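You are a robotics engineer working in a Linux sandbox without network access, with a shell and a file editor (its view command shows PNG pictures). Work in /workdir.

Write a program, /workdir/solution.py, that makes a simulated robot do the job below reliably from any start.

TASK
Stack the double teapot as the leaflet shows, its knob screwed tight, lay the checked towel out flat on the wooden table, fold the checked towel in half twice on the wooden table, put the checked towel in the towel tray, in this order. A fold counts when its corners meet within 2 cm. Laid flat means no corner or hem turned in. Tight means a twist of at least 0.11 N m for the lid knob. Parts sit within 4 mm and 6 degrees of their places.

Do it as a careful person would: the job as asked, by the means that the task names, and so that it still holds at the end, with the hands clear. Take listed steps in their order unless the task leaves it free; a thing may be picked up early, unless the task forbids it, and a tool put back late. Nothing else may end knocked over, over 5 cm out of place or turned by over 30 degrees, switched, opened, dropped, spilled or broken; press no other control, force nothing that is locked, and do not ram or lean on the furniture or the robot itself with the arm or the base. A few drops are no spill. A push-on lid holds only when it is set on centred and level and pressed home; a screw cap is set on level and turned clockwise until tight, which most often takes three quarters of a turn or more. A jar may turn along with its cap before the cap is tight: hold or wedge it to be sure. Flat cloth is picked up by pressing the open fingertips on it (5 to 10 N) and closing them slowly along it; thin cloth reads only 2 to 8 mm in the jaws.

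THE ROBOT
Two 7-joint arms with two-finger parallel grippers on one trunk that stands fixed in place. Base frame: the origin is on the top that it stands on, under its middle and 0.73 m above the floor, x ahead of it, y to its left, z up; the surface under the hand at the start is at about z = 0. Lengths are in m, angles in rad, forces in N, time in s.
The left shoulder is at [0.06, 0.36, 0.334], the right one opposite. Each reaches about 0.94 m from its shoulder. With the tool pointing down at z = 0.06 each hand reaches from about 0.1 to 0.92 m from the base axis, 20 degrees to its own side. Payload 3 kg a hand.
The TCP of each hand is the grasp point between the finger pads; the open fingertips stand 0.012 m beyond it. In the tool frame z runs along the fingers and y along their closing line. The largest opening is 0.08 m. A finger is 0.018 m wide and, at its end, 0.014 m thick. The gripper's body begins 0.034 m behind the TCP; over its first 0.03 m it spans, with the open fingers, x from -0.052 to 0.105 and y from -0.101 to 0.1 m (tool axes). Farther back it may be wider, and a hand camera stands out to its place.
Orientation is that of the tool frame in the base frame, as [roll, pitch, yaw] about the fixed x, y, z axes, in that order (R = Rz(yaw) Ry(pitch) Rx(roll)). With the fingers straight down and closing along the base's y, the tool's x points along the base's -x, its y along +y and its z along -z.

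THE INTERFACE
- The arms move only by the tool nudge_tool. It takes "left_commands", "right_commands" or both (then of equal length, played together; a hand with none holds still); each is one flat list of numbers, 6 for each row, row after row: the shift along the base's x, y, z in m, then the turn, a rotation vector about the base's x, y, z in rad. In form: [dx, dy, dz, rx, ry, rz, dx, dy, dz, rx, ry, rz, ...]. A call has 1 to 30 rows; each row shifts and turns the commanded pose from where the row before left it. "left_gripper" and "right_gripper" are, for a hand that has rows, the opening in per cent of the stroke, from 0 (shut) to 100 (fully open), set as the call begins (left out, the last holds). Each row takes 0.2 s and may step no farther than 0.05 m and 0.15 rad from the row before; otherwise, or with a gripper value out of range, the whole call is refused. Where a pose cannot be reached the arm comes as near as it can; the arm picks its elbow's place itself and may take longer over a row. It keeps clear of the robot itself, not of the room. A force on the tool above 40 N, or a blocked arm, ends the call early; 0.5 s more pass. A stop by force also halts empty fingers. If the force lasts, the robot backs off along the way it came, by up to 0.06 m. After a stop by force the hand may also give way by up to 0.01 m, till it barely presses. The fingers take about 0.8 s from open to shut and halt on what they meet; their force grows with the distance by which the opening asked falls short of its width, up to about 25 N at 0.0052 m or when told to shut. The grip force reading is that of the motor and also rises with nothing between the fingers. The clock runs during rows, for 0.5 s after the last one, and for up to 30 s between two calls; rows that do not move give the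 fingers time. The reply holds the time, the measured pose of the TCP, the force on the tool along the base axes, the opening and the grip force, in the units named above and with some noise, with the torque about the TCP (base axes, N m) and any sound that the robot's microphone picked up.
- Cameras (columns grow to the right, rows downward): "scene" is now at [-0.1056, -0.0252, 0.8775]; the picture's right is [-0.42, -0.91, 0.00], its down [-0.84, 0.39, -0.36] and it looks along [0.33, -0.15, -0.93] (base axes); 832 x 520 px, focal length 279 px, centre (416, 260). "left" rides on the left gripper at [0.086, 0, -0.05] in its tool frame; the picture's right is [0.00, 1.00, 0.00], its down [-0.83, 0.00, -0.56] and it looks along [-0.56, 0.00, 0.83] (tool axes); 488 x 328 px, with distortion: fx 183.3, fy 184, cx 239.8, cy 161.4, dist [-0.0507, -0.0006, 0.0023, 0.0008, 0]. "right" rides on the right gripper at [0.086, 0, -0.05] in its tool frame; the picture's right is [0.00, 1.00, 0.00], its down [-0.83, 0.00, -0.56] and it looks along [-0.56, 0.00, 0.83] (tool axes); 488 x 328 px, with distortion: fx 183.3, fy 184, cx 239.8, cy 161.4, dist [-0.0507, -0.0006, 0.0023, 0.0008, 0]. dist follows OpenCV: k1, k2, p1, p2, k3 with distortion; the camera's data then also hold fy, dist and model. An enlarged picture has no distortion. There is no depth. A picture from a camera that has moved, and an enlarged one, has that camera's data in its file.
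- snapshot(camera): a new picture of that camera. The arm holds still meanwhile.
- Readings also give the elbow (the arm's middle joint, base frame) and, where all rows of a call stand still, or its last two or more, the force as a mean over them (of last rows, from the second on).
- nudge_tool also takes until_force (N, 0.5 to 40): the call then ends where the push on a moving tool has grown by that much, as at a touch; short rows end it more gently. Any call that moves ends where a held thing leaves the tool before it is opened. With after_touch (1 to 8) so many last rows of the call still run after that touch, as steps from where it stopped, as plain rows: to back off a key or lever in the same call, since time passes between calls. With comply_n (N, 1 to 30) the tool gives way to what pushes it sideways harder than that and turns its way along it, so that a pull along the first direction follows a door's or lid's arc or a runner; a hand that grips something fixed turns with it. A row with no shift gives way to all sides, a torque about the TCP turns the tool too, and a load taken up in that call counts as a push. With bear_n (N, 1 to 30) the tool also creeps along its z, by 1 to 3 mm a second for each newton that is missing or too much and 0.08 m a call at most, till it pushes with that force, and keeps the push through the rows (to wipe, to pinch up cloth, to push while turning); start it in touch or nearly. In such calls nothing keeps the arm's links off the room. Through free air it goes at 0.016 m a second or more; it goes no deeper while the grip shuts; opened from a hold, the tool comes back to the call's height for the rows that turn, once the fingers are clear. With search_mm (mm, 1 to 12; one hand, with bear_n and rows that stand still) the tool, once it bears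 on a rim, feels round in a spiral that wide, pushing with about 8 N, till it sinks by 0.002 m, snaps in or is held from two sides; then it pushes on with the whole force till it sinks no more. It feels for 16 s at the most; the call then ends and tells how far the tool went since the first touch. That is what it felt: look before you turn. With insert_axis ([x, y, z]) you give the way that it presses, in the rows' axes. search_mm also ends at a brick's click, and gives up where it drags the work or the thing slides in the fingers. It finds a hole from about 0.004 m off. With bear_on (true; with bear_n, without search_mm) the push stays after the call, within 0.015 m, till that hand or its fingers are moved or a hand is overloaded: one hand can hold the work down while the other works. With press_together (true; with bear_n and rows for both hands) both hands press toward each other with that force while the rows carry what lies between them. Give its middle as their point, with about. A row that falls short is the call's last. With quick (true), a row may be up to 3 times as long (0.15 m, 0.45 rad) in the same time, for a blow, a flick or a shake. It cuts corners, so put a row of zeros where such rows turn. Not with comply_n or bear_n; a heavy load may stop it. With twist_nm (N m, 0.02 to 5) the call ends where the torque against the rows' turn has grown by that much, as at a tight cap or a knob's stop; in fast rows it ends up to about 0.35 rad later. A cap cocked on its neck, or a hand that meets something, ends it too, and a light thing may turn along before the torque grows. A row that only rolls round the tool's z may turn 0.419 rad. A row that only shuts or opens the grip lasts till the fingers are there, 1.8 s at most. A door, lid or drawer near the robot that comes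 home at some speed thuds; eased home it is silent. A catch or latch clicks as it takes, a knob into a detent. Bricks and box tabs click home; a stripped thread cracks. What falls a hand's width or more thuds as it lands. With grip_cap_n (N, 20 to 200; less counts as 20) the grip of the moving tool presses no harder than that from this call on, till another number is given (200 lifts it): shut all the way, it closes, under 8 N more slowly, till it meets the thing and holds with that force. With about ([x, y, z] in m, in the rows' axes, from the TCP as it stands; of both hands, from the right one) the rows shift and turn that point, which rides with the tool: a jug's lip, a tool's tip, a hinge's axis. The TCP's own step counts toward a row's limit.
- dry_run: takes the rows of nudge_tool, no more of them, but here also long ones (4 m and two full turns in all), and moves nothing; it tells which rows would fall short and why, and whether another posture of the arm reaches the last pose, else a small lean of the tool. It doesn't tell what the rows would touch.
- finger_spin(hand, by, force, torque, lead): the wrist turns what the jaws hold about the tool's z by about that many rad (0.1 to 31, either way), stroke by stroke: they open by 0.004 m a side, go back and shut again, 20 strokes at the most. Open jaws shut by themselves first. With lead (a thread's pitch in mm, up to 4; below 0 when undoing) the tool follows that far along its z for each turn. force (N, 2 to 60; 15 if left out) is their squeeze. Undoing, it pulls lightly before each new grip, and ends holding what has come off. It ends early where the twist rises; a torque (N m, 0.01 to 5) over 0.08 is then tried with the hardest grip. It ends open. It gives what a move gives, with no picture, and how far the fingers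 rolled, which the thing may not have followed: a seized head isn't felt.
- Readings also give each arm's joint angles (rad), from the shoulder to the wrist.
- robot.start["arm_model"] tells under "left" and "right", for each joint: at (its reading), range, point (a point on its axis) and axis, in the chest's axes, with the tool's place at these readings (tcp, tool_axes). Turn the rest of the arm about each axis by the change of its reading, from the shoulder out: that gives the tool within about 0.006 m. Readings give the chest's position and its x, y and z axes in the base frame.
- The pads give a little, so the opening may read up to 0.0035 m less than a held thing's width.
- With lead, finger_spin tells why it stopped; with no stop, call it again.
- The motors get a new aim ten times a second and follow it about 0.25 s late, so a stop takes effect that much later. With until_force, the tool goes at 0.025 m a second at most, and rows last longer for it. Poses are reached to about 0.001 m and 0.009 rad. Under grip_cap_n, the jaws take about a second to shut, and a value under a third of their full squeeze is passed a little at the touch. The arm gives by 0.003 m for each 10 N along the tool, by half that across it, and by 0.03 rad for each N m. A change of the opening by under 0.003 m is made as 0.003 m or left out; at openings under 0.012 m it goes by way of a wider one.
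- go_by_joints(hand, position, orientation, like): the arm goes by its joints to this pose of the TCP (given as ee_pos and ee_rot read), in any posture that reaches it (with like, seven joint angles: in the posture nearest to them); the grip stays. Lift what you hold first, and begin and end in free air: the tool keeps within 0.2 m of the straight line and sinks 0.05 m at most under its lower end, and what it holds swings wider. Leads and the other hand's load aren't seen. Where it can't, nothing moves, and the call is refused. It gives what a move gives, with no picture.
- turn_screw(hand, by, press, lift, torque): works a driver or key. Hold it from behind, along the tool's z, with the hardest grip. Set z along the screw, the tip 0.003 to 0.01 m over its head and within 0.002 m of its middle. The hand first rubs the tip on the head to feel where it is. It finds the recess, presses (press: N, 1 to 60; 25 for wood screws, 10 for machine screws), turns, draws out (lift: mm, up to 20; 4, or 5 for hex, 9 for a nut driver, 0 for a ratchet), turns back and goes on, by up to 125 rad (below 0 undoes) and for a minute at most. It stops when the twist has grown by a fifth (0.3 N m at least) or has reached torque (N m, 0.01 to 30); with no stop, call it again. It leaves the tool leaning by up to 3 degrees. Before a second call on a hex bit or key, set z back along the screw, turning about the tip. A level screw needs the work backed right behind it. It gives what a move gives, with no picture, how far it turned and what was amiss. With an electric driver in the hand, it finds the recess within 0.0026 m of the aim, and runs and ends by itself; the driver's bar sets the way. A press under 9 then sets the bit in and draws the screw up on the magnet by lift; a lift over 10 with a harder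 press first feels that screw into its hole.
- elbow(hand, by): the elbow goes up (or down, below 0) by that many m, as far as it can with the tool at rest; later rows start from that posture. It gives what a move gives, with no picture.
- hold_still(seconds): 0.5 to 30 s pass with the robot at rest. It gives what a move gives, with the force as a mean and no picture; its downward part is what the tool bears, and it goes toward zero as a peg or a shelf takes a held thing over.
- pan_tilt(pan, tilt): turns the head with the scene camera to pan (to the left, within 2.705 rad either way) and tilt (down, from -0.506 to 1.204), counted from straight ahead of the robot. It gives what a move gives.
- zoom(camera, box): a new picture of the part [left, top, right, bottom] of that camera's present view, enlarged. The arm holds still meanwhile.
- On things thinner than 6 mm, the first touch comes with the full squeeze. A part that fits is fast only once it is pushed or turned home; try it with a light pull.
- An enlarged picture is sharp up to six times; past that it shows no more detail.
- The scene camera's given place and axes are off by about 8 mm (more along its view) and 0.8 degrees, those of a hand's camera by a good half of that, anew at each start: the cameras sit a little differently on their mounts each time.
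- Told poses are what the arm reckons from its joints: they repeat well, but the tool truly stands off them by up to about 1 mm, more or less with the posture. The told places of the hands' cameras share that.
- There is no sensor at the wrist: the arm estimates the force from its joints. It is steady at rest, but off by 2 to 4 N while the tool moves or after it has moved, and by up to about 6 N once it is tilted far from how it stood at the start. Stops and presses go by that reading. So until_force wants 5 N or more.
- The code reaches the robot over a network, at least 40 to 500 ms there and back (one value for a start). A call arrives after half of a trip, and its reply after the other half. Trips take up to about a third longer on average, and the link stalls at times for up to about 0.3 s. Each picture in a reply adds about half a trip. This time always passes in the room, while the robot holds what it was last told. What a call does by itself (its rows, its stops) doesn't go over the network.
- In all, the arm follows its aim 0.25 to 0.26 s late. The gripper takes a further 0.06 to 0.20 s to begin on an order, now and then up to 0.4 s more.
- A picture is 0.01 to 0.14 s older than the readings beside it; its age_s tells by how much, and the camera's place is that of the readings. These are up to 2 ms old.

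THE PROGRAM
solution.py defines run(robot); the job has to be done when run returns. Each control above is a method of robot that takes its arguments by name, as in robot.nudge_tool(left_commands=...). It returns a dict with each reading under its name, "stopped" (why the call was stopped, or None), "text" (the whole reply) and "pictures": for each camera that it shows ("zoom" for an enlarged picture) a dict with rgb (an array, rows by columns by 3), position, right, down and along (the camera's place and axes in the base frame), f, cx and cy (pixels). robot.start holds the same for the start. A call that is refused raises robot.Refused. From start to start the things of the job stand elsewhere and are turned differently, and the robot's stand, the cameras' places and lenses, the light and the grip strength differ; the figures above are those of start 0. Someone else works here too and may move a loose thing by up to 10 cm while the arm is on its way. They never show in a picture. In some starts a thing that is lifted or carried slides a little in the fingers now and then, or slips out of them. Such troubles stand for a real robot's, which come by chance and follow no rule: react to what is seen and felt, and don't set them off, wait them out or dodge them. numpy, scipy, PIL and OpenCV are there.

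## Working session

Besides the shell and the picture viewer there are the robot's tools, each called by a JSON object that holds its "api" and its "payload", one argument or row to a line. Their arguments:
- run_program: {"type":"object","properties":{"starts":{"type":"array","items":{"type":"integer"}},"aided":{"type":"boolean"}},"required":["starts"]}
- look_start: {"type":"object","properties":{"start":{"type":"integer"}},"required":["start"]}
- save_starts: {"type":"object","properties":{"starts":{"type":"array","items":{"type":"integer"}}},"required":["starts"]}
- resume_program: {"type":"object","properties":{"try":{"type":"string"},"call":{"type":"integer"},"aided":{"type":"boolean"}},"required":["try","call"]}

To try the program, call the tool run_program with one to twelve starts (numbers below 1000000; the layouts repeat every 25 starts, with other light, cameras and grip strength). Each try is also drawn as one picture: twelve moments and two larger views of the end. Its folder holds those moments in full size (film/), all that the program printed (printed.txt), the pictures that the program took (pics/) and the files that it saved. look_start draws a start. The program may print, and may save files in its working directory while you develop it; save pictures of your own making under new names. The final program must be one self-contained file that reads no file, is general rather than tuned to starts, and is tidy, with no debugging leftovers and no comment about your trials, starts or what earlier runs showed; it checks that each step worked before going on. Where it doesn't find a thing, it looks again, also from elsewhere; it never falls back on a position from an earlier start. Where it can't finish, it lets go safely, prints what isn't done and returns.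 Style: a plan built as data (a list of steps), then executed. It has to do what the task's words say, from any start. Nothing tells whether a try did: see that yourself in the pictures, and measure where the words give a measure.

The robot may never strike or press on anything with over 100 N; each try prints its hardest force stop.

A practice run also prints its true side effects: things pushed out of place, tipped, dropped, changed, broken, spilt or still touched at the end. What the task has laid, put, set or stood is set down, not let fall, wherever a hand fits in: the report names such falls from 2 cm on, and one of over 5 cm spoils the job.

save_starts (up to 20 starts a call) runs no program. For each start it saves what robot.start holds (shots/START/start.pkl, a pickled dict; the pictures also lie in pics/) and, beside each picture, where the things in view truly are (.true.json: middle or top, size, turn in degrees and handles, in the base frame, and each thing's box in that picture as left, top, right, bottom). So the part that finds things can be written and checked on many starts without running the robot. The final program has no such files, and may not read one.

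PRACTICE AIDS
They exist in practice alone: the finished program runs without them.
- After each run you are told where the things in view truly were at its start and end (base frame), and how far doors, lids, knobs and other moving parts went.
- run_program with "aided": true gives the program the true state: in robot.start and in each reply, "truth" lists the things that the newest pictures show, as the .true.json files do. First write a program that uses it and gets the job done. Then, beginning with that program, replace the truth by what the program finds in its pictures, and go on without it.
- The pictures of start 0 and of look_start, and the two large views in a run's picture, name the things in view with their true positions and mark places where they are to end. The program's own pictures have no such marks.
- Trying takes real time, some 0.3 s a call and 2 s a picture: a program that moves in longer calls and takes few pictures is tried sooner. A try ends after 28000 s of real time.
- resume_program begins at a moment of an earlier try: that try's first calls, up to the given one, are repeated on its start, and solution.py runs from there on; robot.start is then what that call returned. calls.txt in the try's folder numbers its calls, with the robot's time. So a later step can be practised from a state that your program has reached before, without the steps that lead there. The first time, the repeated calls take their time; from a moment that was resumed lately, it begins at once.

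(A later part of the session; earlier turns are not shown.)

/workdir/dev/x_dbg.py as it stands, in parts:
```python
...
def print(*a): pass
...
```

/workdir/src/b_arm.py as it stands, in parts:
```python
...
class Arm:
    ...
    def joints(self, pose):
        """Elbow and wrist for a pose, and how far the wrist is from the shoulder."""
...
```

{"api": "resume_program", "payload": {
  "try": "152_start2",
  "call": 46,
  "aided": true
}}

```text
start 2: the program ran to its end; ended at 316 s after 103 calls; force stops 0; side effects: none; picture: runs/153_start2/film.png
truly, at the start (base frame, m): enamel kettle middle [0.396, -0.524, 0.06], turned 0.0 degrees; enamel teapot middle [0.364, -0.676, 0.05], turned 0.0 degrees; tea strainer middle [0.519, -0.755, 0.032], turned 6.0 degrees; teapot lid middle [0.598, -0.668, 0.026], turned 81.0 degrees; knob collar middle [0.569, -0.51, 0.014], turned -161.0 degrees; lid knob middle [0.58, -0.424, 0.01], turned 43.0 degrees; checked towel middle [0.437, -0.214, 0.01], its own corners [[0.56, -0.356, 0.001], [0.588, -0.083, 0.001], [0.429, -0.217, 0.013], [0.272, -0.336, 0.002]], 59% lying open; wooden table top [0.21, -0.265, 0.0], turned 90.0 degrees; towel tray top [0.352, 0.113, 0.004], turned 65.0 degrees; teapot leaflet middle [0.09, -0.705, 0.133], turned 93.0 degrees; towel tray middle [0.352, 0.113, 0.015], turned 65.0 degrees
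truly, at the end (base frame, m): enamel kettle middle [0.396, -0.524, 0.06], turned 0.0 degrees; enamel teapot middle [0.364, -0.676, 0.05], turned 0.0 degrees; tea strainer middle [0.519, -0.755, 0.032], turned 6.0 degrees; teapot lid middle [0.598, -0.668, 0.026], turned 81.0 degrees; knob collar middle [0.569, -0.51, 0.014], turned -161.0 degrees; lid knob middle [0.58, -0.424, 0.01], turned 43.0 degrees; checked towel middle [0.368, 0.092, 0.015], its own corners [[0.492, 0.072, 0.006], [0.358, 0.167, 0.005], [0.457, 0.125, 0.005], [0.489, 0.084, 0.012]], 24% lying open; wooden table top [0.21, -0.265, 0.0], turned 90.0 degrees; towel tray top [0.374, 0.103, 0.004], turned 65.0 degrees; towel tray middle [0.374, 0.103, 0.015], turned 65.0 degrees
```

{"api": "resume_program", "payload": {
  "try": "152_start22",
  "call": 26,
  "aided": true
}}

```text
start 22: the program ran to its end; ended at 76 s after 8 calls; force stops 0; side effects: none; picture: runs/154_start22/film.png
truly, at the start (base frame, m): enamel kettle middle [0.57, -0.386, 0.06], turned 46.0 degrees; enamel teapot middle [0.658, -0.515, 0.05], turned 46.0 degrees; tea strainer middle [0.864, -0.374, 0.028], turned 30.0 degrees; teapot lid middle [0.727, -0.338, 0.03], turned 136.0 degrees; knob collar middle [0.816, -0.602, 0.004], turned 1.0 degrees; lid knob middle [0.605, -0.183, 0.01], turned 104.0 degrees; checked towel middle [0.352, -0.211, 0.01], its own corners [[0.537, -0.18, 0.001], [0.318, -0.013, 0.001], [0.351, -0.219, 0.013], [0.37, -0.415, 0.002]], 60% lying open; wooden table top [0.265, -0.322, 0.0], turned 135.0 degrees; towel tray top [0.175, 0.12, 0.004], turned 137.0 degrees; teapot leaflet middle [0.481, -0.71, 0.133], turned 143.0 degrees
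truly, at the end (base frame, m): enamel kettle middle [0.57, -0.386, 0.06], turned 46.0 degrees; enamel teapot middle [0.658, -0.515, 0.05], turned 46.0 degrees; tea strainer middle [0.864, -0.374, 0.028], turned 30.0 degrees; teapot lid middle [0.727, -0.338, 0.03], turned 136.0 degrees; knob collar middle [0.816, -0.602, 0.004], turned 1.0 degrees; lid knob middle [0.605, -0.183, 0.01], turned 104.0 degrees; checked towel middle [0.374, -0.164, 0.001], its own corners [[0.404, 0.09, 0.001], [0.136, -0.198, 0.001], [0.337, -0.404, 0.001], [0.609, -0.117, 0.001]], 100% lying open; wooden table top [0.265, -0.322, 0.0], turned 135.0 degrees; towel tray top [0.175, 0.12, 0.004], turned 137.0 degrees; towel tray middle [0.175, 0.12, 0.015], turned 137.0 degrees; drying board middle [0.635, -0.409, 0.005], turned 136.0 degrees
```

```bash
cd /workdir; cat > s2 <<'E'
#!/bin/bash
for r in "$@"; do /workdir/sm $r 175 | sed 's/see \.03[0-9]* \[[ 0-9]*\] mis [0-9]* //g; s/ z \[[ 0-9]*\]//g; s/ e[0-9][0-9][0-9]//g' | grep .; done
E
chmod +x s2; ./s2 153 154
```

```text
2: from 152:2:46; see .1141 [291 394 295 394] mis 13 c2 o0.99 t0.007; pinch r 2.7 l 2.3; see .0599 [146 410 138 397] mis 23 c26 F1 [-2,15,0] [3,12,0]; slide [-2,48,0]; see .0594 [145 400 139 404] mis 21 c34 F1 [-2,15,-3] [2,12,0]; c55 F2 60 [[-43,-30,3],[1,11,1],[0,0,1],[-35,-23,6]] z36; slide [-76,77,0]; see .0296 [162 183 148 164] mis 31 c68 F2 59 [[40,33,1],[0,-11,1],[0,0,1],[33,26,5]] z36; see .0296 [161 184 148 165] mis 32 c72 F2 59 [[40,33,1],[0,-11,1],[0,0,1],[33,26,5]] z36; slide [-9,62,0]; see .0294 [159 181 149 166] mis 34 c81 F2 59 [[43,30,2],[0,-11,1],[0,0,0],[35,23,6]] z35; 
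22: from 152:22:26; see .1143 [289 395 293 391] mis 15 c2 o1.0 t0.007; call 4 ['left (row 16: the arm would meet the other arm; short by 0.005 m and 0.017 rad)'] [0.4964, -0.0249, 0.0635]; !! fold_once | the left arm falls short c0-4; 
```

```bash
cd /workdir; cat > dev/jj <<'E'
#!/usr/bin/env python
# jj RUN_start a b [L|R|LR]: joints and TCP in table coordinates
import sys,numpy as np
st=int(sys.argv[1].split('start')[1])%25; B=np.array([[0,-1,0],[1,0,0],[0,0,1]]) if st in(2,10,16,24) else np.array([[.70711,-.70711,0],[.70711,.70711,0],[0,0,1]]); f=lambda p:str(np.round(1000*B@p).astype(int).tolist()).replace(' ','')
for l in open('/workdir/runs/%s/joints.txt'%sys.argv[1]):
    a=np.array(l.split(),float)
    if int(sys.argv[2])<=a[0]<=int(sys.argv[3]):
        print(int(a[0]),*[h+' '+' '.join('%.1f'%x for x in a[j:j+7])+' '+f(a[p:p+3])+' el'+f(a[e:e+3])+' g%.1f'%(100*a[g]) for h,j,p,e,g in(('L',1,15,21,27),('R',8,18,24,28)) if h in (sys.argv[4:] or ['LR'])[0]])
E
chmod +x dev/jj; dev/jj 154_start22 1 8;  dev/jj 153_start2 3 24 | awk 'NR<6 || NR>9'; dev/rep 153 2 "held 2,half,seen,end"; dev/jj 153_start2 44 54 R
```

```text
1 L 0.0 -0.5 -0.3 2.2 -0.2 1.4 0.1 [-42,665,460] el[-295,257,647] g80.1 R 0.5 -0.6 0.1 2.5 -0.0 1.4 -0.2 [371,112,366] el[263,-311,643] g80.1
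3 L 0.0 -0.5 -0.3 2.2 -0.2 1.4 0.1 [-42,665,460] el[-295,257,647] g80.1 R 0.5 0.5 0.1 2.2 -0.1 0.5 -0.1 [368,334,64] el[342,2,577] g50.1
4 L 0.8 -0.3 -0.0 2.7 -0.0 0.7 -0.9 [190,303,228] el[-222,300,660] g50.1 R 0.5 0.5 0.1 2.2 -0.1 0.5 -0.1 [368,333,64] el[342,1,577] g50.1
5 L 0.8 -0.3 -0.0 2.7 -0.0 0.7 -0.9 [189,303,229] el[-223,301,660] g50.1 R 0.5 0.5 0.1 2.2 -0.1 0.5 -0.1 [368,333,64] el[342,1,577] g65.1
6 L 0.8 -0.3 -0.0 2.7 -0.0 0.7 -0.9 [189,303,229] el[-223,301,660] g50.1 R 0.5 0.4 0.1 2.2 -0.1 0.5 -0.1 [369,334,104] el[337,-22,597] g65.1
7 L 0.8 -0.3 -0.0 2.7 -0.0 0.7 -0.9 [189,303,229] el[-223,301,660] g65.1 R 0.5 0.4 0.1 2.2 -0.1 0.5 -0.1 [368,334,104] el[337,-22,596] g65.1
8 L 0.8 -0.4 -0.0 2.6 -0.0 0.9 -0.9 [189,303,269] el[-248,301,659] g65.1 R 0.5 0.4 0.1 2.2 -0.1 0.5 -0.1 [368,334,104] el[337,-22,596] g65.1
3 L 0.3 -0.6 -0.5 2.2 -0.3 1.4 0.3 [-499,440,459] el[-433,-35,638] g80.2 R -0.5 0.6 0.7 2.2 -0.7 0.6 0.7 [236,572,64] el[424,282,565] g49.8
4 L 1.5 -0.1 -0.4 2.7 -0.1 0.5 -1.9 [5,222,159] el[-322,93,657] g50.2 R -0.5 0.6 0.7 2.2 -0.7 0.6 0.7 [236,572,64] el[423,281,566] g49.8
5 L 1.6 0.6 -0.3 1.9 0.3 0.6 -1.9 [246,212,65] el[-106,79,539] g50.2 R -0.5 0.6 0.7 2.2 -0.7 0.6 0.7 [236,572,64] el[423,281,566] g49.8
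7 L 1.6 0.7 -0.2 1.9 0.3 0.6 -2.0 [247,209,38] el[-95,82,524] g50.2 R -0.5 0.6 0.6 2.2 -0.8 0.5 0.7 [235,572,39] el[426,296,550] g49.8
8 L 1.6 0.7 -0.2 1.9 0.3 0.6 -2.0 [247,209,38] el[-95,82,524] g50.2 R -0.4 0.7 0.6 2.2 -0.8 0.5 0.8 [235,572,14] el[423,310,534] g49.8
13 L 1.5 0.7 -0.2 1.9 0.3 0.6 -2.0 [247,210,25] el[-90,86,516] g2.3 R -0.4 0.7 0.6 2.2 -0.8 0.5 0.8 [234,572,26] el[423,304,542] g2.7
14 L 1.1 0.4 0.2 1.9 -0.1 0.8 -1.7 [247,229,169] el[-165,139,584] g2.3 R -0.7 0.4 0.9 2.2 -0.4 0.7 0.5 [234,592,170] el[411,228,610] g2.7
18 L 1.0 0.7 0.3 1.9 -0.2 -0.0 -1.7 [373,217,167] el[-122,174,527] g2.3 R -0.5 0.3 0.6 2.2 -1.0 1.1 0.9 [373,580,166] el[388,230,612] g2.7
19 L 1.0 0.6 0.2 2.2 -0.2 -0.0 -1.7 [218,217,45] el[-137,173,544] g2.3 R -0.3 0.7 0.7 2.1 -1.0 0.9 1.1 [216,580,45] el[394,314,537] g2.7
20 L 1.0 0.6 0.2 2.3 -0.3 -0.1 -1.7 [188,217,18] el[-134,180,537] g2.3 R -0.3 0.8 0.7 2.0 -1.1 0.9 1.1 [186,580,19] el[378,332,514] g2.7
21 L 1.0 0.6 0.2 2.3 -0.3 -0.1 -1.7 [187,217,26] el[-138,179,542] g40.3 R -0.3 0.8 0.7 2.0 -1.0 0.9 1.1 [186,580,26] el[378,328,519] g39.5
22 L 0.9 0.4 0.4 2.4 -0.2 0.1 -1.8 [187,216,118] el[-196,161,598] g40.3 R -0.4 0.6 0.8 2.1 -0.9 1.0 1.0 [186,580,118] el[383,285,570] g39.5
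23 L -1.2 0.2 2.2 2.9 0.0 0.1 -2.1 [0,235,160] el[-356,132,653] g80.2 R -0.4 0.6 0.8 2.1 -0.9 1.0 1.0 [186,580,118] el[383,285,570] g39.5
24 L -2.4 0.8 2.4 2.2 -0.5 1.6 0.5 [-501,440,459] el[-522,-34,602] g80.2 R -0.4 0.6 0.8 2.1 -0.9 1.0 1.0 [186,580,118] el[383,285,570] g39.5
2 c45 held 2 403 [[55,26,2],[62,-366,-19],[60,-376,-19],[57,16,-6]] [260,618,20] g2.7
2 c47 half 213 [[57,16,17],[65,-122,-135],[64,-134,-135],[62,6,5]] [259,490,136] g2.7
2 c48 seen 212 [[58,16,17],[65,-122,-135],[64,-134,-135],[62,6,5]] [259,490,136] g2.7 [298,331,0] [71,0,0]
2 c51 end 65 [[55,15,22],[92,-4,-25],[90,-15,-25],[57,-22,3]] [233,371,26] g2.7
44 R -0.3 1.0 0.6 1.5 -0.4 1.4 -1.2 [260,618,20] el[414,360,451] g2.7
46 R -0.7 0.1 0.9 2.6 -0.2 0.4 -1.2 [259,490,136] el[359,161,645] g2.7
49 R -0.3 0.2 0.4 2.8 -1.0 0.1 -0.4 [232,414,72] el[364,198,630] g2.7
50 R -0.2 0.3 0.3 2.7 -1.8 0.1 0.3 [233,371,26] el[367,244,604] g2.7
52 R -0.2 0.3 0.3 2.7 -1.9 0.1 0.4 [233,347,30] el[364,233,611] g50.2
53 R -0.2 0.1 0.4 2.9 -1.1 0.1 -0.3 [230,355,79] el[347,157,646] g50.2
54 R -0.1 -0.4 0.4 2.5 0.2 1.3 0.2 [233,422,321] el[324,10,655] g80.2
```

```bash
cd /workdir; wc -l src/*.py; cat src/m_towel.py src/l_cloth.py src/z_plan.py
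```

```text
  112 src/a_geom.py
  148 src/b_arm.py
  157 src/c_view.py
   90 src/d_shapes.py
  177 src/e_fit.py
   70 src/f_table.py
   85 src/g_scene.py
  162 src/h_survey.py
  186 src/i_grasp.py
  155 src/j_teapot.py
  139 src/k_outline.py
  195 src/l_cloth.py
  282 src/m_towel.py
   63 src/z_plan.py
 2021 total
# ---------------------------------------------------------------- the towel

HEM_INSETS = 0.016, 0.024
WING = 0.071
Form = namedtuple("Form", "name width depth slack bluntness")
SPREAD = Form("lying flat", SHORT, LONG, 0.016, 0.012)
HALVED = Form("neatly folded once", SHORT / 2, LONG + 0.004, 0.032, 0.03)
QUARTERED = Form("neatly folded twice", 0.15, 0.2, 0.04, 0.03)


def lane_ends(scene):
    """How far along the table the free lane between the tray and the teapot begins and ends."""
    along = scene.table.along
    last = scene.things[KETTLE].p @ along - KETTLE.radius
    return last - 0.41 if scene.tray is None else (carry(scene.tray, TRAY_RIM) @ along).max(), last


def lane(scene):
    first, last = lane_ends(scene)
    return min((first + last - 0.011) / 2, last - 0.216)


def in_lane(scene, back, height):
    """The point of the lane that is so far back from the table's edge."""
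    return lane(scene) * scene.table.along + (scene.table.edge - back) * scene.table.out + UP * height


def look_at_towel(scene, reach=0.25):
    scene.outline = see_towel(scene, reach)
    return scene.outline.quadrangle(scene.table.along)


def lies(scene, form):
    """Whether the towel, as last seen, has this form."""
    corners = scene.outline.quadrangle(scene.table.along)
    sides, wanted = sides_of(corners), np.array([form.width, form.depth] * 2)
    errors = sides / np.clip(np.median(sides / wanted), 0.99, 1.03) - wanted
    return (-form.slack < errors.min() and errors.max() < 2 * form.slack
            and scene.outline.misfit(corners) < 0.03 and max(map(scene.outline.blunt, corners)) < form.bluntness)


def expect(scene, form):
    """The corners of the towel, which an earlier step should have given this form."""
    if scene.outline is None:
        look_at_towel(scene)
    if not lies(scene, form):
        raise Undone("the towel is not " + form.name)
    return scene.outline.quadrangle(scene.table.along)


def confirm(scene, form):
    corners = look_at_towel(scene, 0.07 + form.depth * 0.45)
    if not lies(scene, form):
        raise Trouble("the towel is not " + form.name)
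    return corners


def hem_axes(ends, side):
    """At the hem's left (0) or right (1) corner: the direction out along the hem, and that into the towel."""
    return level(ends[side] - ends[1 - side]), np.cross(level(ends[1] - ends[0]), UP)


def hem_grip(scene, side, ends, points, askew=(0, 15, -15, 30, 45)):
    """A grip across the hem near one of its corners, or None if that side's hand cannot work there."""
    outward, inward = hem_axes(ends, side)
    options = (grip_at(ends[side] + 0.015 * inward - HEM_INSETS[side] * outward, turned(rad(angle) * (1 - 2 * side)) @ outward, rad(lean))
               for angle in askew for lean in (0, 8)[:side + 1])
    return next((grip for grip in options if workable(scene, scene.arms[side], grip, points)), None)


def shift_hem(scene, ends, points):
    """Swings the hem by its left corner and draws it along, till both hands can take it; gives the corners' new places."""
    outward, inward = hem_axes(ends, 0)
    presses = [grip_at(ends[0] + 0.045 * inward - 0.03 * outward, camera) for camera in (outward, -outward)]
    for angle, pull in sorted(itertools.product(rad(np.arange(-20, 81, 5)), np.arange(0, 0.16, 0.02)), key=lambda move: 0.3 * abs(move[0]) + move[1]):
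        def moved(pose, length):
            return Pose(ends[1] + (pose.p + length * outward - ends[1]) @ turned(angle).T, turned(angle) @ pose.R)

        places = [moved(Pose(ends, np.eye(3)), pull - spare).p for spare in (0, 0.02)]
        if places[0][0] @ scene.table.out < scene.table.edge - 0.015 and all(
                hem_grip(scene, side, place, points, (0, 15)) for place in places for side in (0, 1)):
            for press in presses:
                path = [press, moved(press, 0), moved(press, pull)]
                if all(workable(scene, scene.right, pose, points) for pose in path):
                    slide(scene, path)
                    return places[0]
    raise Trouble("the towel's hem is out of reach")


def take_hem(scene):
    """Takes a short side of the towel by its corners."""
    table, outline, points = scene.table, scene.outline, scene.obstacles()
    hems = [outline.quadrangle(table.along)[[3, 2]]] if outline.area > 0.9 * LONG * SHORT else []
    hems += sorted(outline.hems(), key=lambda ends: (ends[1] - ends[0]) @ table.out)
    hems = [ends for ends in hems if level(ends[1] - ends[0]) @ (table.along - table.out) > 0.4]
    if not hems:
        raise Trouble("no short side of the towel lies open")
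    ends = hems[0]
    for _ in range(4):
        grips = [hem_grip(scene, side, ends, points) for side in (0, 1)]
        if None not in grips:
            approach(scene, dict(zip(scene.arms, grips)))
            return pinch(scene, dict(zip(scene.arms, grips)))
        ends = shift_hem(scene, ends, points)
        look_at_towel(scene)
        ends = np.array([scene.outline.corner_near(end) for end in ends])
    raise Trouble("the towel's hem is out of reach")


def lay_flat(scene):
    """Hangs the towel from a short side, lays it out toward the table's edge and pats down what the fingers have creased."""
    table, arms = scene.table, scene.arms
    if scene.towel is None:
        scene.towel = in_lane(scene, 0.2, 0)
    look_at_towel(scene)
    if lies(scene, SPREAD):
        return
    take_hem(scene)
    hold = Hold(scene, arms, slack=0.002)
    halfway = unit(hold.way + table.out)
    aside = (HEM_INSETS[0] - HEM_INSETS[1]) / 2 * table.along
    hold.move((in_lane(scene, 0.13, 0.2) + aside, halfway), (in_lane(scene, 0.06, 0.41) + aside, table.out, 10), speed=0.15)
    end = in_lane(scene, 0.063, 0.019) + aside
    last = [(at_height(end - 0.005 * table.out, 0.05), table.out, -15), (end, table.out, -15)]
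    hold.drape(*(touch_down(end, table.out, LONG - 0.015, drag, lean) + last for drag in (0.015, 0, -0.015) for lean in (35, 45, 55, 65)), speed=0.12)
    stage(scene, "laid")
    let_lie(scene, arms, PINCH, table.out)
    stage(scene, "let")
    smooth(scene, hold, [(at_height(end + ahead * table.out, TIPS + height), table.out) for ahead, height in ((0, 0.035), (0.005, 0.003), (0.025, 0.003))], 0)
    scene.towel = in_lane(scene, 0.22, 0)
    confirm(scene, SPREAD)


def fold_once(scene):
    """Lifts the flat towel at two points of its long middle line and lays it down doubled, its crease toward the tray."""
    table, arms, corners = scene.table, scene.arms, expect(scene, SPREAD)
    near, far = corners[:2].mean(0), corners[2:].mean(0)
    axis = level(far - near)
    grips = {scene.right: grip_at(far - 0.014 * axis, -axis), scene.left: grip_at(near + 0.018 * axis, axis)}
    approach(scene, grips)
    pinch(scene, grips)
    hold = Hold(scene, arms, np.cross(UP, axis))
    hold.move((at_height(hold.middle + 0.02 * table.out, 0.17), hold.way), speed=0.1)
    stage(scene, "doubled")

    def stops(angle, lean):
        way = turned(rad(angle)) @ -table.along
        end = in_lane(scene, 0.02 + (far - hold.middle) @ axis, 0.018) + (0.05 + 0.001 * abs(angle)) * way
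        return touch_down(end, way, SHORT / 2, 0.04, lean) + [(end - back * way + up * UP, way, 20) for back, up in ((0.03, 0.027), (0.02, 0), (0, 0))]

    end, way, lean = hold.drape(*(stops(angle, lean) for angle in (0, 10, -10, 20) for lean in (20, 30, 40)))[-1]
    persist(scene.rig.play, {arm: [np.r_[UP * 0.002, 0, 0, 0]] * 4 for arm in arms}, gap=0.04)
    scene.rig.follow(hold.paths([(end + 0.05 * UP, way, lean), (end + 0.1 * UP, way, lean)]), speed=0.12)
    scene.towel = in_lane(scene, 0.21, 0)
    confirm(scene, HALVED)


def jut_out(scene, form, layers):
    """Slides the folded towel till its far side is just over the table's edge; gives that side's right and left end."""
    table, out, corners = scene.table, scene.table.out, expect(scene, form)
    for _ in range(5):
        middle, outward = corners.mean(0), level(corners[2] + corners[3] - corners[0] - corners[1])
        far = scene.outline.flanks(middle, np.cross(UP, outward))[0]
        ready = far @ out < table.edge and angle_between(outward, out) < rad(5)
        aside = np.clip(far @ table.along - lane(scene), -0.02, 0.02) * table.along
        goal = Pose(in_lane(scene, -OVERHANG if ready else 0.03, 0) + aside, swing(outward, out))
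        lead = 0.11 if ready or far @ out < goal.p @ out else form.depth - 0.09
        press = grip_at(far - lead * outward, np.cross(outward, UP))
        slide(scene, [press, compose(goal, shifted(press, -far))], STROKE, layers)
        scene.towel = expected = carry(goal, middle - far)
        corners = look_at_towel(scene, 0.07 + form.depth * 0.45)
        if ready and norm(corners.mean(0) - expected) < 0.02:
            return scene.outline.flanks(goal.p - 0.04 * out, out) + 0.04 * out
    raise Trouble("the towel does not lie at the table's edge")


def fold_twice(scene):
    """Takes the doubled towel's far end at the table's edge and lays it over on the near end."""
    arm, out, along = scene.right, scene.table.out, scene.table.along
    ends = jut_out(scene, HALVED, 2)
    tips = take_overhang(scene, ends[0] - WING * along, 2)
    tow(arm, *((at_height(tips - back * out, height), out, lean)
               for back, height, lean in ((-0.005, 0.08, 30), (-0.005, 0.2, 10), (0.06, 0.165, 0), (0.12, 0.125, -4))))
    stage(scene, "half")
    corner = corner_in_view(scene, tips + WING * along - 0.24 * out, along - out)
    seen(scene, corner, WING * along)
    end = at_height(corner + 0.042 * out - (WING - 0.006) * along, 0.014)
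    tow(arm, (end + 0.042 * out + 0.046 * UP, out, -8))
    tow(arm, (end + 0.012 * out + 0.016 * UP, out, -8), (end, out, -8), speed=0.04)
    stage(scene, "end")
    let_fall_forward(scene, -out)
    scene.towel = at_height(end + 0.08 * out, 0)
    confirm(scene, QUARTERED)


def look_at_tray(scene, along=0.12, out=0.03):
    table = scene.table
    expected = in_lane(scene, 0.2, 0) - 0.31 * table.along if scene.tray is None else scene.tray.p
    park_left(scene)
    scene.travel(scene.right, overhead(scene, expected + along * table.along + out * table.out, 0.42), gap=STROKE)
    return look_at_patch(scene, expected, 0.26, 0.26)


def find_the_tray(scene):
    """Measures the tray's place from above."""
    for along, out in ((0.12, 0.03), (0.2, 0.06), (0.2, -0.08)):
        tray = find_tray([look_at_tray(scene, along, out)])
        if tray is not None:
            scene.tray = tray
            return
    raise Trouble("the tray is not in view")


def way_into_tray(scene):
    """The stops by which the right hand can lay the hanging packet lengthwise in the tray."""
    axis = scene.tray.R[:, 1] * np.sign(scene.tray.R[:, 1] @ scene.table.out)
    for aside, ahead in itertools.product((-0.005, 0.008, 0.02), (0, -0.015, 0.015)):
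        end = at_height(scene.tray.p + (0.07 + ahead) * axis + aside * np.cross(axis, UP), 0)
        stops = [(end - back * axis + height * UP, axis, lean)
                 for back, height, lean in ((0.175, 0.235, 10), (0.175, 0.195, 15), (0.14, 0.145, 20), (0.03, 0.05, 25), (0, 0.02, 25))]
        if scene.rig.allows({scene.right: [towing(*stop) for stop in stops]}):
            return stops
    raise Trouble("the arm has no room over the tray")


def turn_about(scene):
    """Turns the folded towel's hems to the table's edge, with one fingertip pinning its corners together."""
    arm, corners = scene.right, expect(scene, QUARTERED)
    middle, outward = corners.mean(0), level(corners[2] + corners[3] - corners[0] - corners[1])
    pin = corners[1] + 0.02 * (outward + np.cross(UP, outward))
    toward, goal, paths = level(middle - pin), in_lane(scene, 0.15, 0), []
    for side in (1, -1):
        press = grip_at(pin + STROKE / 2 * toward, side * np.cross(toward, UP))
        angle = rad(187) + wrap(scene.table.facing - bearing(outward))
        paths.append([compose(Pose(middle + u * (goal - middle), turned(u * angle)), shifted(press, -middle)) for u in np.linspace(0, 1, 7)])
    slide(scene, min(paths, key=lambda path: max(abs(arm.roll(pose)) for pose in path)), STROKE, 4)
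    scene.towel = goal
    confirm(scene, QUARTERED)


def put_in_tray(scene):
    """Takes the folded towel by all its hems, close to the corners, and lays it in the tray."""
    arm, out = scene.right, scene.table.out
    find_the_tray(scene)
    look_at_towel(scene, 0.16)
    ends = jut_out(scene, QUARTERED, 4)
    tips = take_overhang(scene, ends[1] + 0.06 * unit(ends[0] - ends[1]), 4)
    tow(arm, (at_height(tips - 0.02 * out, 0.1), out, 25), (at_height(tips - 0.08 * out, 0.235), out, 10))
    stage(scene, "hung")
    stops = way_into_tray(scene)
    tow(arm, stops[0])
    tow(arm, *stops[1:], speed=0.05)
    stage(scene, "in")
    let_fall_forward(scene, stops[-1][1])
    stage(scene, "put")
    scene.towel = scene.tray.p
    scene.outline = Outline(scene.table, look_at_tray(scene), scene.tray.p, 0.2)
    stage(scene, "free")
    if (np.abs(carry(inverse(scene.tray), scene.outline.points)[:, :2]) > TRAY_HALF + 0.025).any():
        raise Trouble("the towel is not wholly in the tray")


def chosen(*a):
    pass


def seen(scene, corner, beyond):
    pass


def stage(scene, label):
    pass


def peek(arm):
    pass


def note(grips):
    pass


# ---------------------------------------------------------------- handling cloth

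TIPS, PINCH = 0.012, 0.05
CLOTH_GAP = 0.0012
OVERHANG, EDGE_LEAN = 0.025, 34


def grip_at(point, camera, lean=0.0):
    """The hand with its fingertips on a point of the table, its camera on the given side and its fingers leaning that way."""
    pointing = leaning(camera, lean)
    return Pose(at_height(point, 0.002 + 0.008 * np.sin(lean)) - TIPS * pointing, tool_rot(bearing(camera), pointing))


def workable(scene, arm, grip, points):
    poses = [grip, within_reach(arm, shifted(grip, UP * 0.05))]
    return arm.reaches(grip) and all(scene.room(arm, pose, PINCH, points) > 0.008 for pose in poses)


def persist(action, *arguments, **options):
    """Repeats a move that a jolt of force on the cloth has cut short."""
    for _ in range(2):
        try:
            return action(*arguments, **options)
        except Trouble:
            continue
    return action(*arguments, **options)


def approach(scene, grips, gap=PINCH):
    """Brings the hands over their grips, and checks that the towel still lies there as it was seen."""
    for arm in sorted(grips, key=lambda arm: arm is scene.left):
        above = within_reach(arm, shifted(grips[arm], UP * 0.05))
        if arm is scene.left:
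            scene.travel(arm, drawn_in(arm, above), gap=gap)
        scene.travel(arm, above, gap=gap)
    if not scene.outline.still_lies(scene.right, grips[scene.right].p):
        raise Trouble("the towel is no longer where it was")
    scene.rig.follow({arm: [shifted(grip, UP * 0.025)] for arm, grip in grips.items()})


def press_on(arm, grip, layers=1):
    """Lowers the fingertips till they bear on the cloth."""
    def lower(force):
        drop = arm.pose.p[2] - grip.p[2] + 0.007
        arm.nudge(-UP * drop, int(drop / 0.003) + 1, until_force=force)

    for force in (5, 6, 7, 8, 10):
        persist(lower, force)
        if arm.pose.p[2] < grip.p[2] + 0.002 + 0.002 * layers:
            return
    raise Trouble("the fingers met something above the towel")


def pinch(scene, grips, depth=0.001):
    """Presses the open fingertips on the cloth, closes them all at once and checks that each hand has some; a hand that missed presses harder."""
    for arm in sorted(grips, key=lambda arm: arm is scene.left):
        press_on(arm, grips[arm])
        for share in (1, 1, 0.7, 0.4):
            with contextlib.suppress(Trouble):
                arm.nudge(-UP * (depth * share + 0.0005 * min(arm.misses, 3)))
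                break
    note(grips)
    persist(scene.rig.play, {arm: [np.r_[-UP * 0.0004, 0, 0, 0]] + [np.zeros(6)] * 4 for arm in grips}, gap=0)
    scene.rig.play({arm: [np.r_[UP * 0.006, 0, 0, 0]] * 2 for arm in grips})
    for arm in grips:
        arm.misses = arm.misses + 1 if arm.gap < CLOTH_GAP else 0
    check_held(grips)


def towing(tips, way, lean):
    """The hand with its fingertips at a point, its camera to the right of the way and its fingers trailing by some degrees."""
    pointing = leaning(-way, rad(lean))
    return Pose(tips - TIPS * pointing, tool_rot(bearing(way) - np.pi / 2, pointing))


def tow(arm, *stops, speed=0.08):
    arm.go(*(towing(*stop) for stop in stops), speed=speed)
    check_held([arm])


def take_overhang(scene, point, layers):
    """Takes a side that juts out over the table's edge by its faces: one finger goes under it and tips it up against the other."""
    table, arm, top = scene.table, scene.right, 0.003 + 0.0015 * layers

    def hand(beyond, height, gap):
        shut = towing(at_height(table.at_edge(point, beyond), height), table.out, EDGE_LEAN)
        return shifted(shut, -shut.R[:, 1] * np.sign(shut.R[:, 1] @ table.out) * gap / 2)

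    approach(scene, {arm: hand(0.048, top - 0.03, STROKE)}, STROKE)
    arm.go(hand(0.048, top - 0.04, STROKE), hand(0.012, top - 0.04, STROKE), speed=0.06)
    stage(scene, "at edge %d" % layers)
    for beyond, height, gap in ((0.012, top - 0.024, 0.062), (0.008, top - 0.01, 0.044), (0, top, 0.028), (-0.002, top, 0.014), (-0.002, top, 0)):
        persist(arm.go, hand(beyond, height, gap), speed=0.06, gap=gap)
        stage(scene, "closing")
    arm.nudge(UP * 0.004, 1, rest=2)
    check_held([arm])
    stage(scene, "held %d" % layers)
    return at_height(table.at_edge(point, -0.002), 0)


def let_fall_forward(scene, way):
    """Opens the right hand's front finger, so that the held end lies down, and lifts the hand."""
    persist(scene.right.nudge, 0.024 * way + 0.004 * UP, 3, rest=1, gap=PINCH)
    lift(scene, [scene.right])


def check_held(arms):
    if not all(CLOTH_GAP <= arm.gap < 0.02 for arm in arms):
        raise Trouble("the towel is not between the fingers")


def lift(scene, arms, **options):
    scene.rig.follow({arm: [within_reach(arm, shifted(arm.pose, UP * 0.05))] for arm in arms}, speed=0.1, **options)


def let_lie(scene, arms, gap, way=0 * UP):
    """Opens the fingers and lifts them off the cloth; with a way, only the finger on that side moves."""
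    shifts = {arm: arm.pose.R[:, 1] * np.sign(arm.pose.R[:, 1] @ way) * gap / 2 for arm in arms}
    persist(scene.rig.play, {arm: [np.r_[shift / 3, 0, 0, 0]] * 3 + [np.zeros(6)] for arm, shift in shifts.items()}, gap=gap)
    lift(scene, arms)


def put_down(scene):
    """Lays down whatever the fingers still have of the towel, so that it trails behind them."""
    table, arms = scene.table, [arm for arm in scene.arms if arm.load is None and CLOTH_GAP <= arm.gap < 0.014]
    if arms:
        run = max(min(min(table.edge - 0.05 - arm.pose.p @ table.out, arm.pose.p[2] - 0.04) for arm in arms), 0)
        goals = {arm: Pose(at_height(arm.pose.p + run * table.out, min(arm.pose.p[2], 0.04)), swing(arm.pose.R[:, 1], level(arm.pose.R[:, 1])) @ arm.pose.R)
                 for arm in arms}
        scene.rig.follow({arm: [within_reach(arm, goal)] for arm, goal in goals.items()}, speed=0.1)
        let_lie(scene, arms, PINCH)


def slide(scene, path, gap=PINCH, layers=2):
    """Slides the cloth along a path under the right hand's fingertips."""
    arm = scene.right
    approach(scene, {arm: path[0]}, gap)
    press_on(arm, path[0], layers)
    height = arm.pose.p[2] - 0.0005
    for goal in path[1:]:
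        persist(arm.go, Pose(at_height(goal.p, height), goal.R), speed=0.05)
    lift(scene, [arm])


def smooth(scene, hold, stops, gap):
    """Strokes over the cloth with shut fingers, from the first stop on; at the last one they spread to the gap."""
    scene.rig.follow(hold.paths(stops[:1]), gap=0)
    persist(scene.rig.follow, hold.paths(stops[1:]), speed=0.05)
    if gap:
        persist(scene.rig.play, {arm: [np.zeros(6)] for arm in hold.hands}, gap=gap)
    lift(scene, hold.hands, gap=max(gap, PINCH))


class Hold:
    """The hands that hold the towel, moved as one; way is the level direction in which they will lay it down."""

    def __init__(self, scene, arms, way=None, slack=0.0):
        self.rig, self.middle = scene.rig, np.mean([arm.pose.p for arm in arms], axis=0)
        self.way = np.cross(UP, level(arms[1].pose.p - arms[0].pose.p)) if way is None else way
        frame = inverse(self.frame(self.middle, self.way, 0))
        self.hands = {arm: compose(frame, shifted(arm.pose, slack / 2 * unit(self.middle - arm.pose.p))) for arm in arms}

    @staticmethod
    def frame(middle, way, lean):
        return Pose(middle, turned(bearing(way)) @ turn([0, rad(lean), 0]))

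    def poses(self, middle, way, lean=0):
        """The hands' poses; with a lean, in degrees, their fingers trail behind."""
        return {arm: compose(self.frame(middle, way, lean), own) for arm, own in self.hands.items()}

    def reaches(self, *stop):
        return all(arm.reaches(pose) for arm, pose in self.poses(*stop).items())

    def paths(self, stops):
        return {arm: [self.poses(*stop)[arm] for stop in stops] for arm in self.hands}

    def move(self, *stops, speed=0.12):
        self.rig.follow(self.paths(stops), speed=speed)
        check_held(self.hands)

    def drape(self, *choices, speed=0.08):
        """Lays the hanging cloth out along the first list of stops that the arms can follow, and gives that list."""
        for stops in choices:
            if self.reaches(*stops[0]) and self.rig.allows(self.paths(stops)):
                self.move(stops[0])
                self.move(*stops[1:3], speed=speed)
                self.move(*stops[3:], speed=0.04)
                return stops
        raise Trouble("the arms have no room to lay the towel out")


def touch_down(end, way, length, drag, lean):
    """Two stops from which hanging cloth touches down and is dragged so that its lower end trails."""
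    top = at_height(end - (length + drag) * way, length + 0.02)
    return [(top, way, lean), (top + (drag + 0.03) * way - 0.05 * UP, way, lean)]
# ---------------------------------------------------------------- the plan

Step = namedtuple("Step", "name action arguments tries")
PLAN = [
    Step("find the things", survey, (), 3),
    Step("move parts that would be hard to reach", clear_the_way, (), 4),
    Step("set the teapot on the kettle", stack, (TEAPOT,), 5),
    Step("put the strainer in the teapot", stack, (STRAINER,), 5),
    Step("put the lid on the strainer", stack, (LID,), 5),
    Step("put the collar on the stud", stack, (COLLAR,), 5),
    Step("put the knob on the stud", stack, (KNOB,), 5),
    Step("screw the knob tight", screw_knob, (), 2),
    Step("find the tray", find_the_tray, (), 2),
    Step("lay the towel out flat", lay_flat, (), 6),
    Step("fold the towel once", fold_once, (), 6),
    Step("fold the towel again", fold_twice, (), 6),
    Step("turn the folded towel about", turn_about, (), 3),
    Step("put the towel in the tray", put_in_tray, (), 4),
]


def back_off(scene):
    """Draws the hands up from whatever went wrong; empty fingers open first."""
    for arm in (scene.right, scene.left):
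        if arm.pose.p[2] < 0.3:
            if not holds(arm):
                arm.set_gap(min(arm.gap + 0.015, STROKE))
            arm.go(within_reach(arm, shifted(arm.pose, -0.04 * arm.pose.R[:, 2])), speed=0.1)


def trouble_with(scene, name, action, *arguments):
    """Runs an action; gives what went wrong, or None."""
    try:
        action(scene, *arguments)
    except (Trouble, scene.rig.robot.Refused) as trouble:
        print("%s: %s" % (name, trouble))
        return trouble
    return None


def carry_out(scene, plan):
    """Works through the steps, repeating those that fail or come undone; gives the steps that are left."""
    index, failures = 0, [0] * len(plan)
    while index < len(plan) and failures[index] < plan[index].tries:
        step = plan[index]
        trouble = trouble_with(scene, step.name, step.action, *step.arguments)
        if trouble is None:
            index += 1
        elif isinstance(trouble, Undone):
            index -= 1
        else:
            failures[index] += 1
            scene.outline = None
            for remedy in (put_down, back_off):
                trouble_with(scene, "backing off", remedy)
    return plan[index:]


def run(robot):
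    scene = Scene(robot)
    left = carry_out(scene, PLAN)
    trouble_with(scene, "letting go", let_go)
    print("Not done: " + "; ".join(step.name for step in left) if left else "The job is done.")
```

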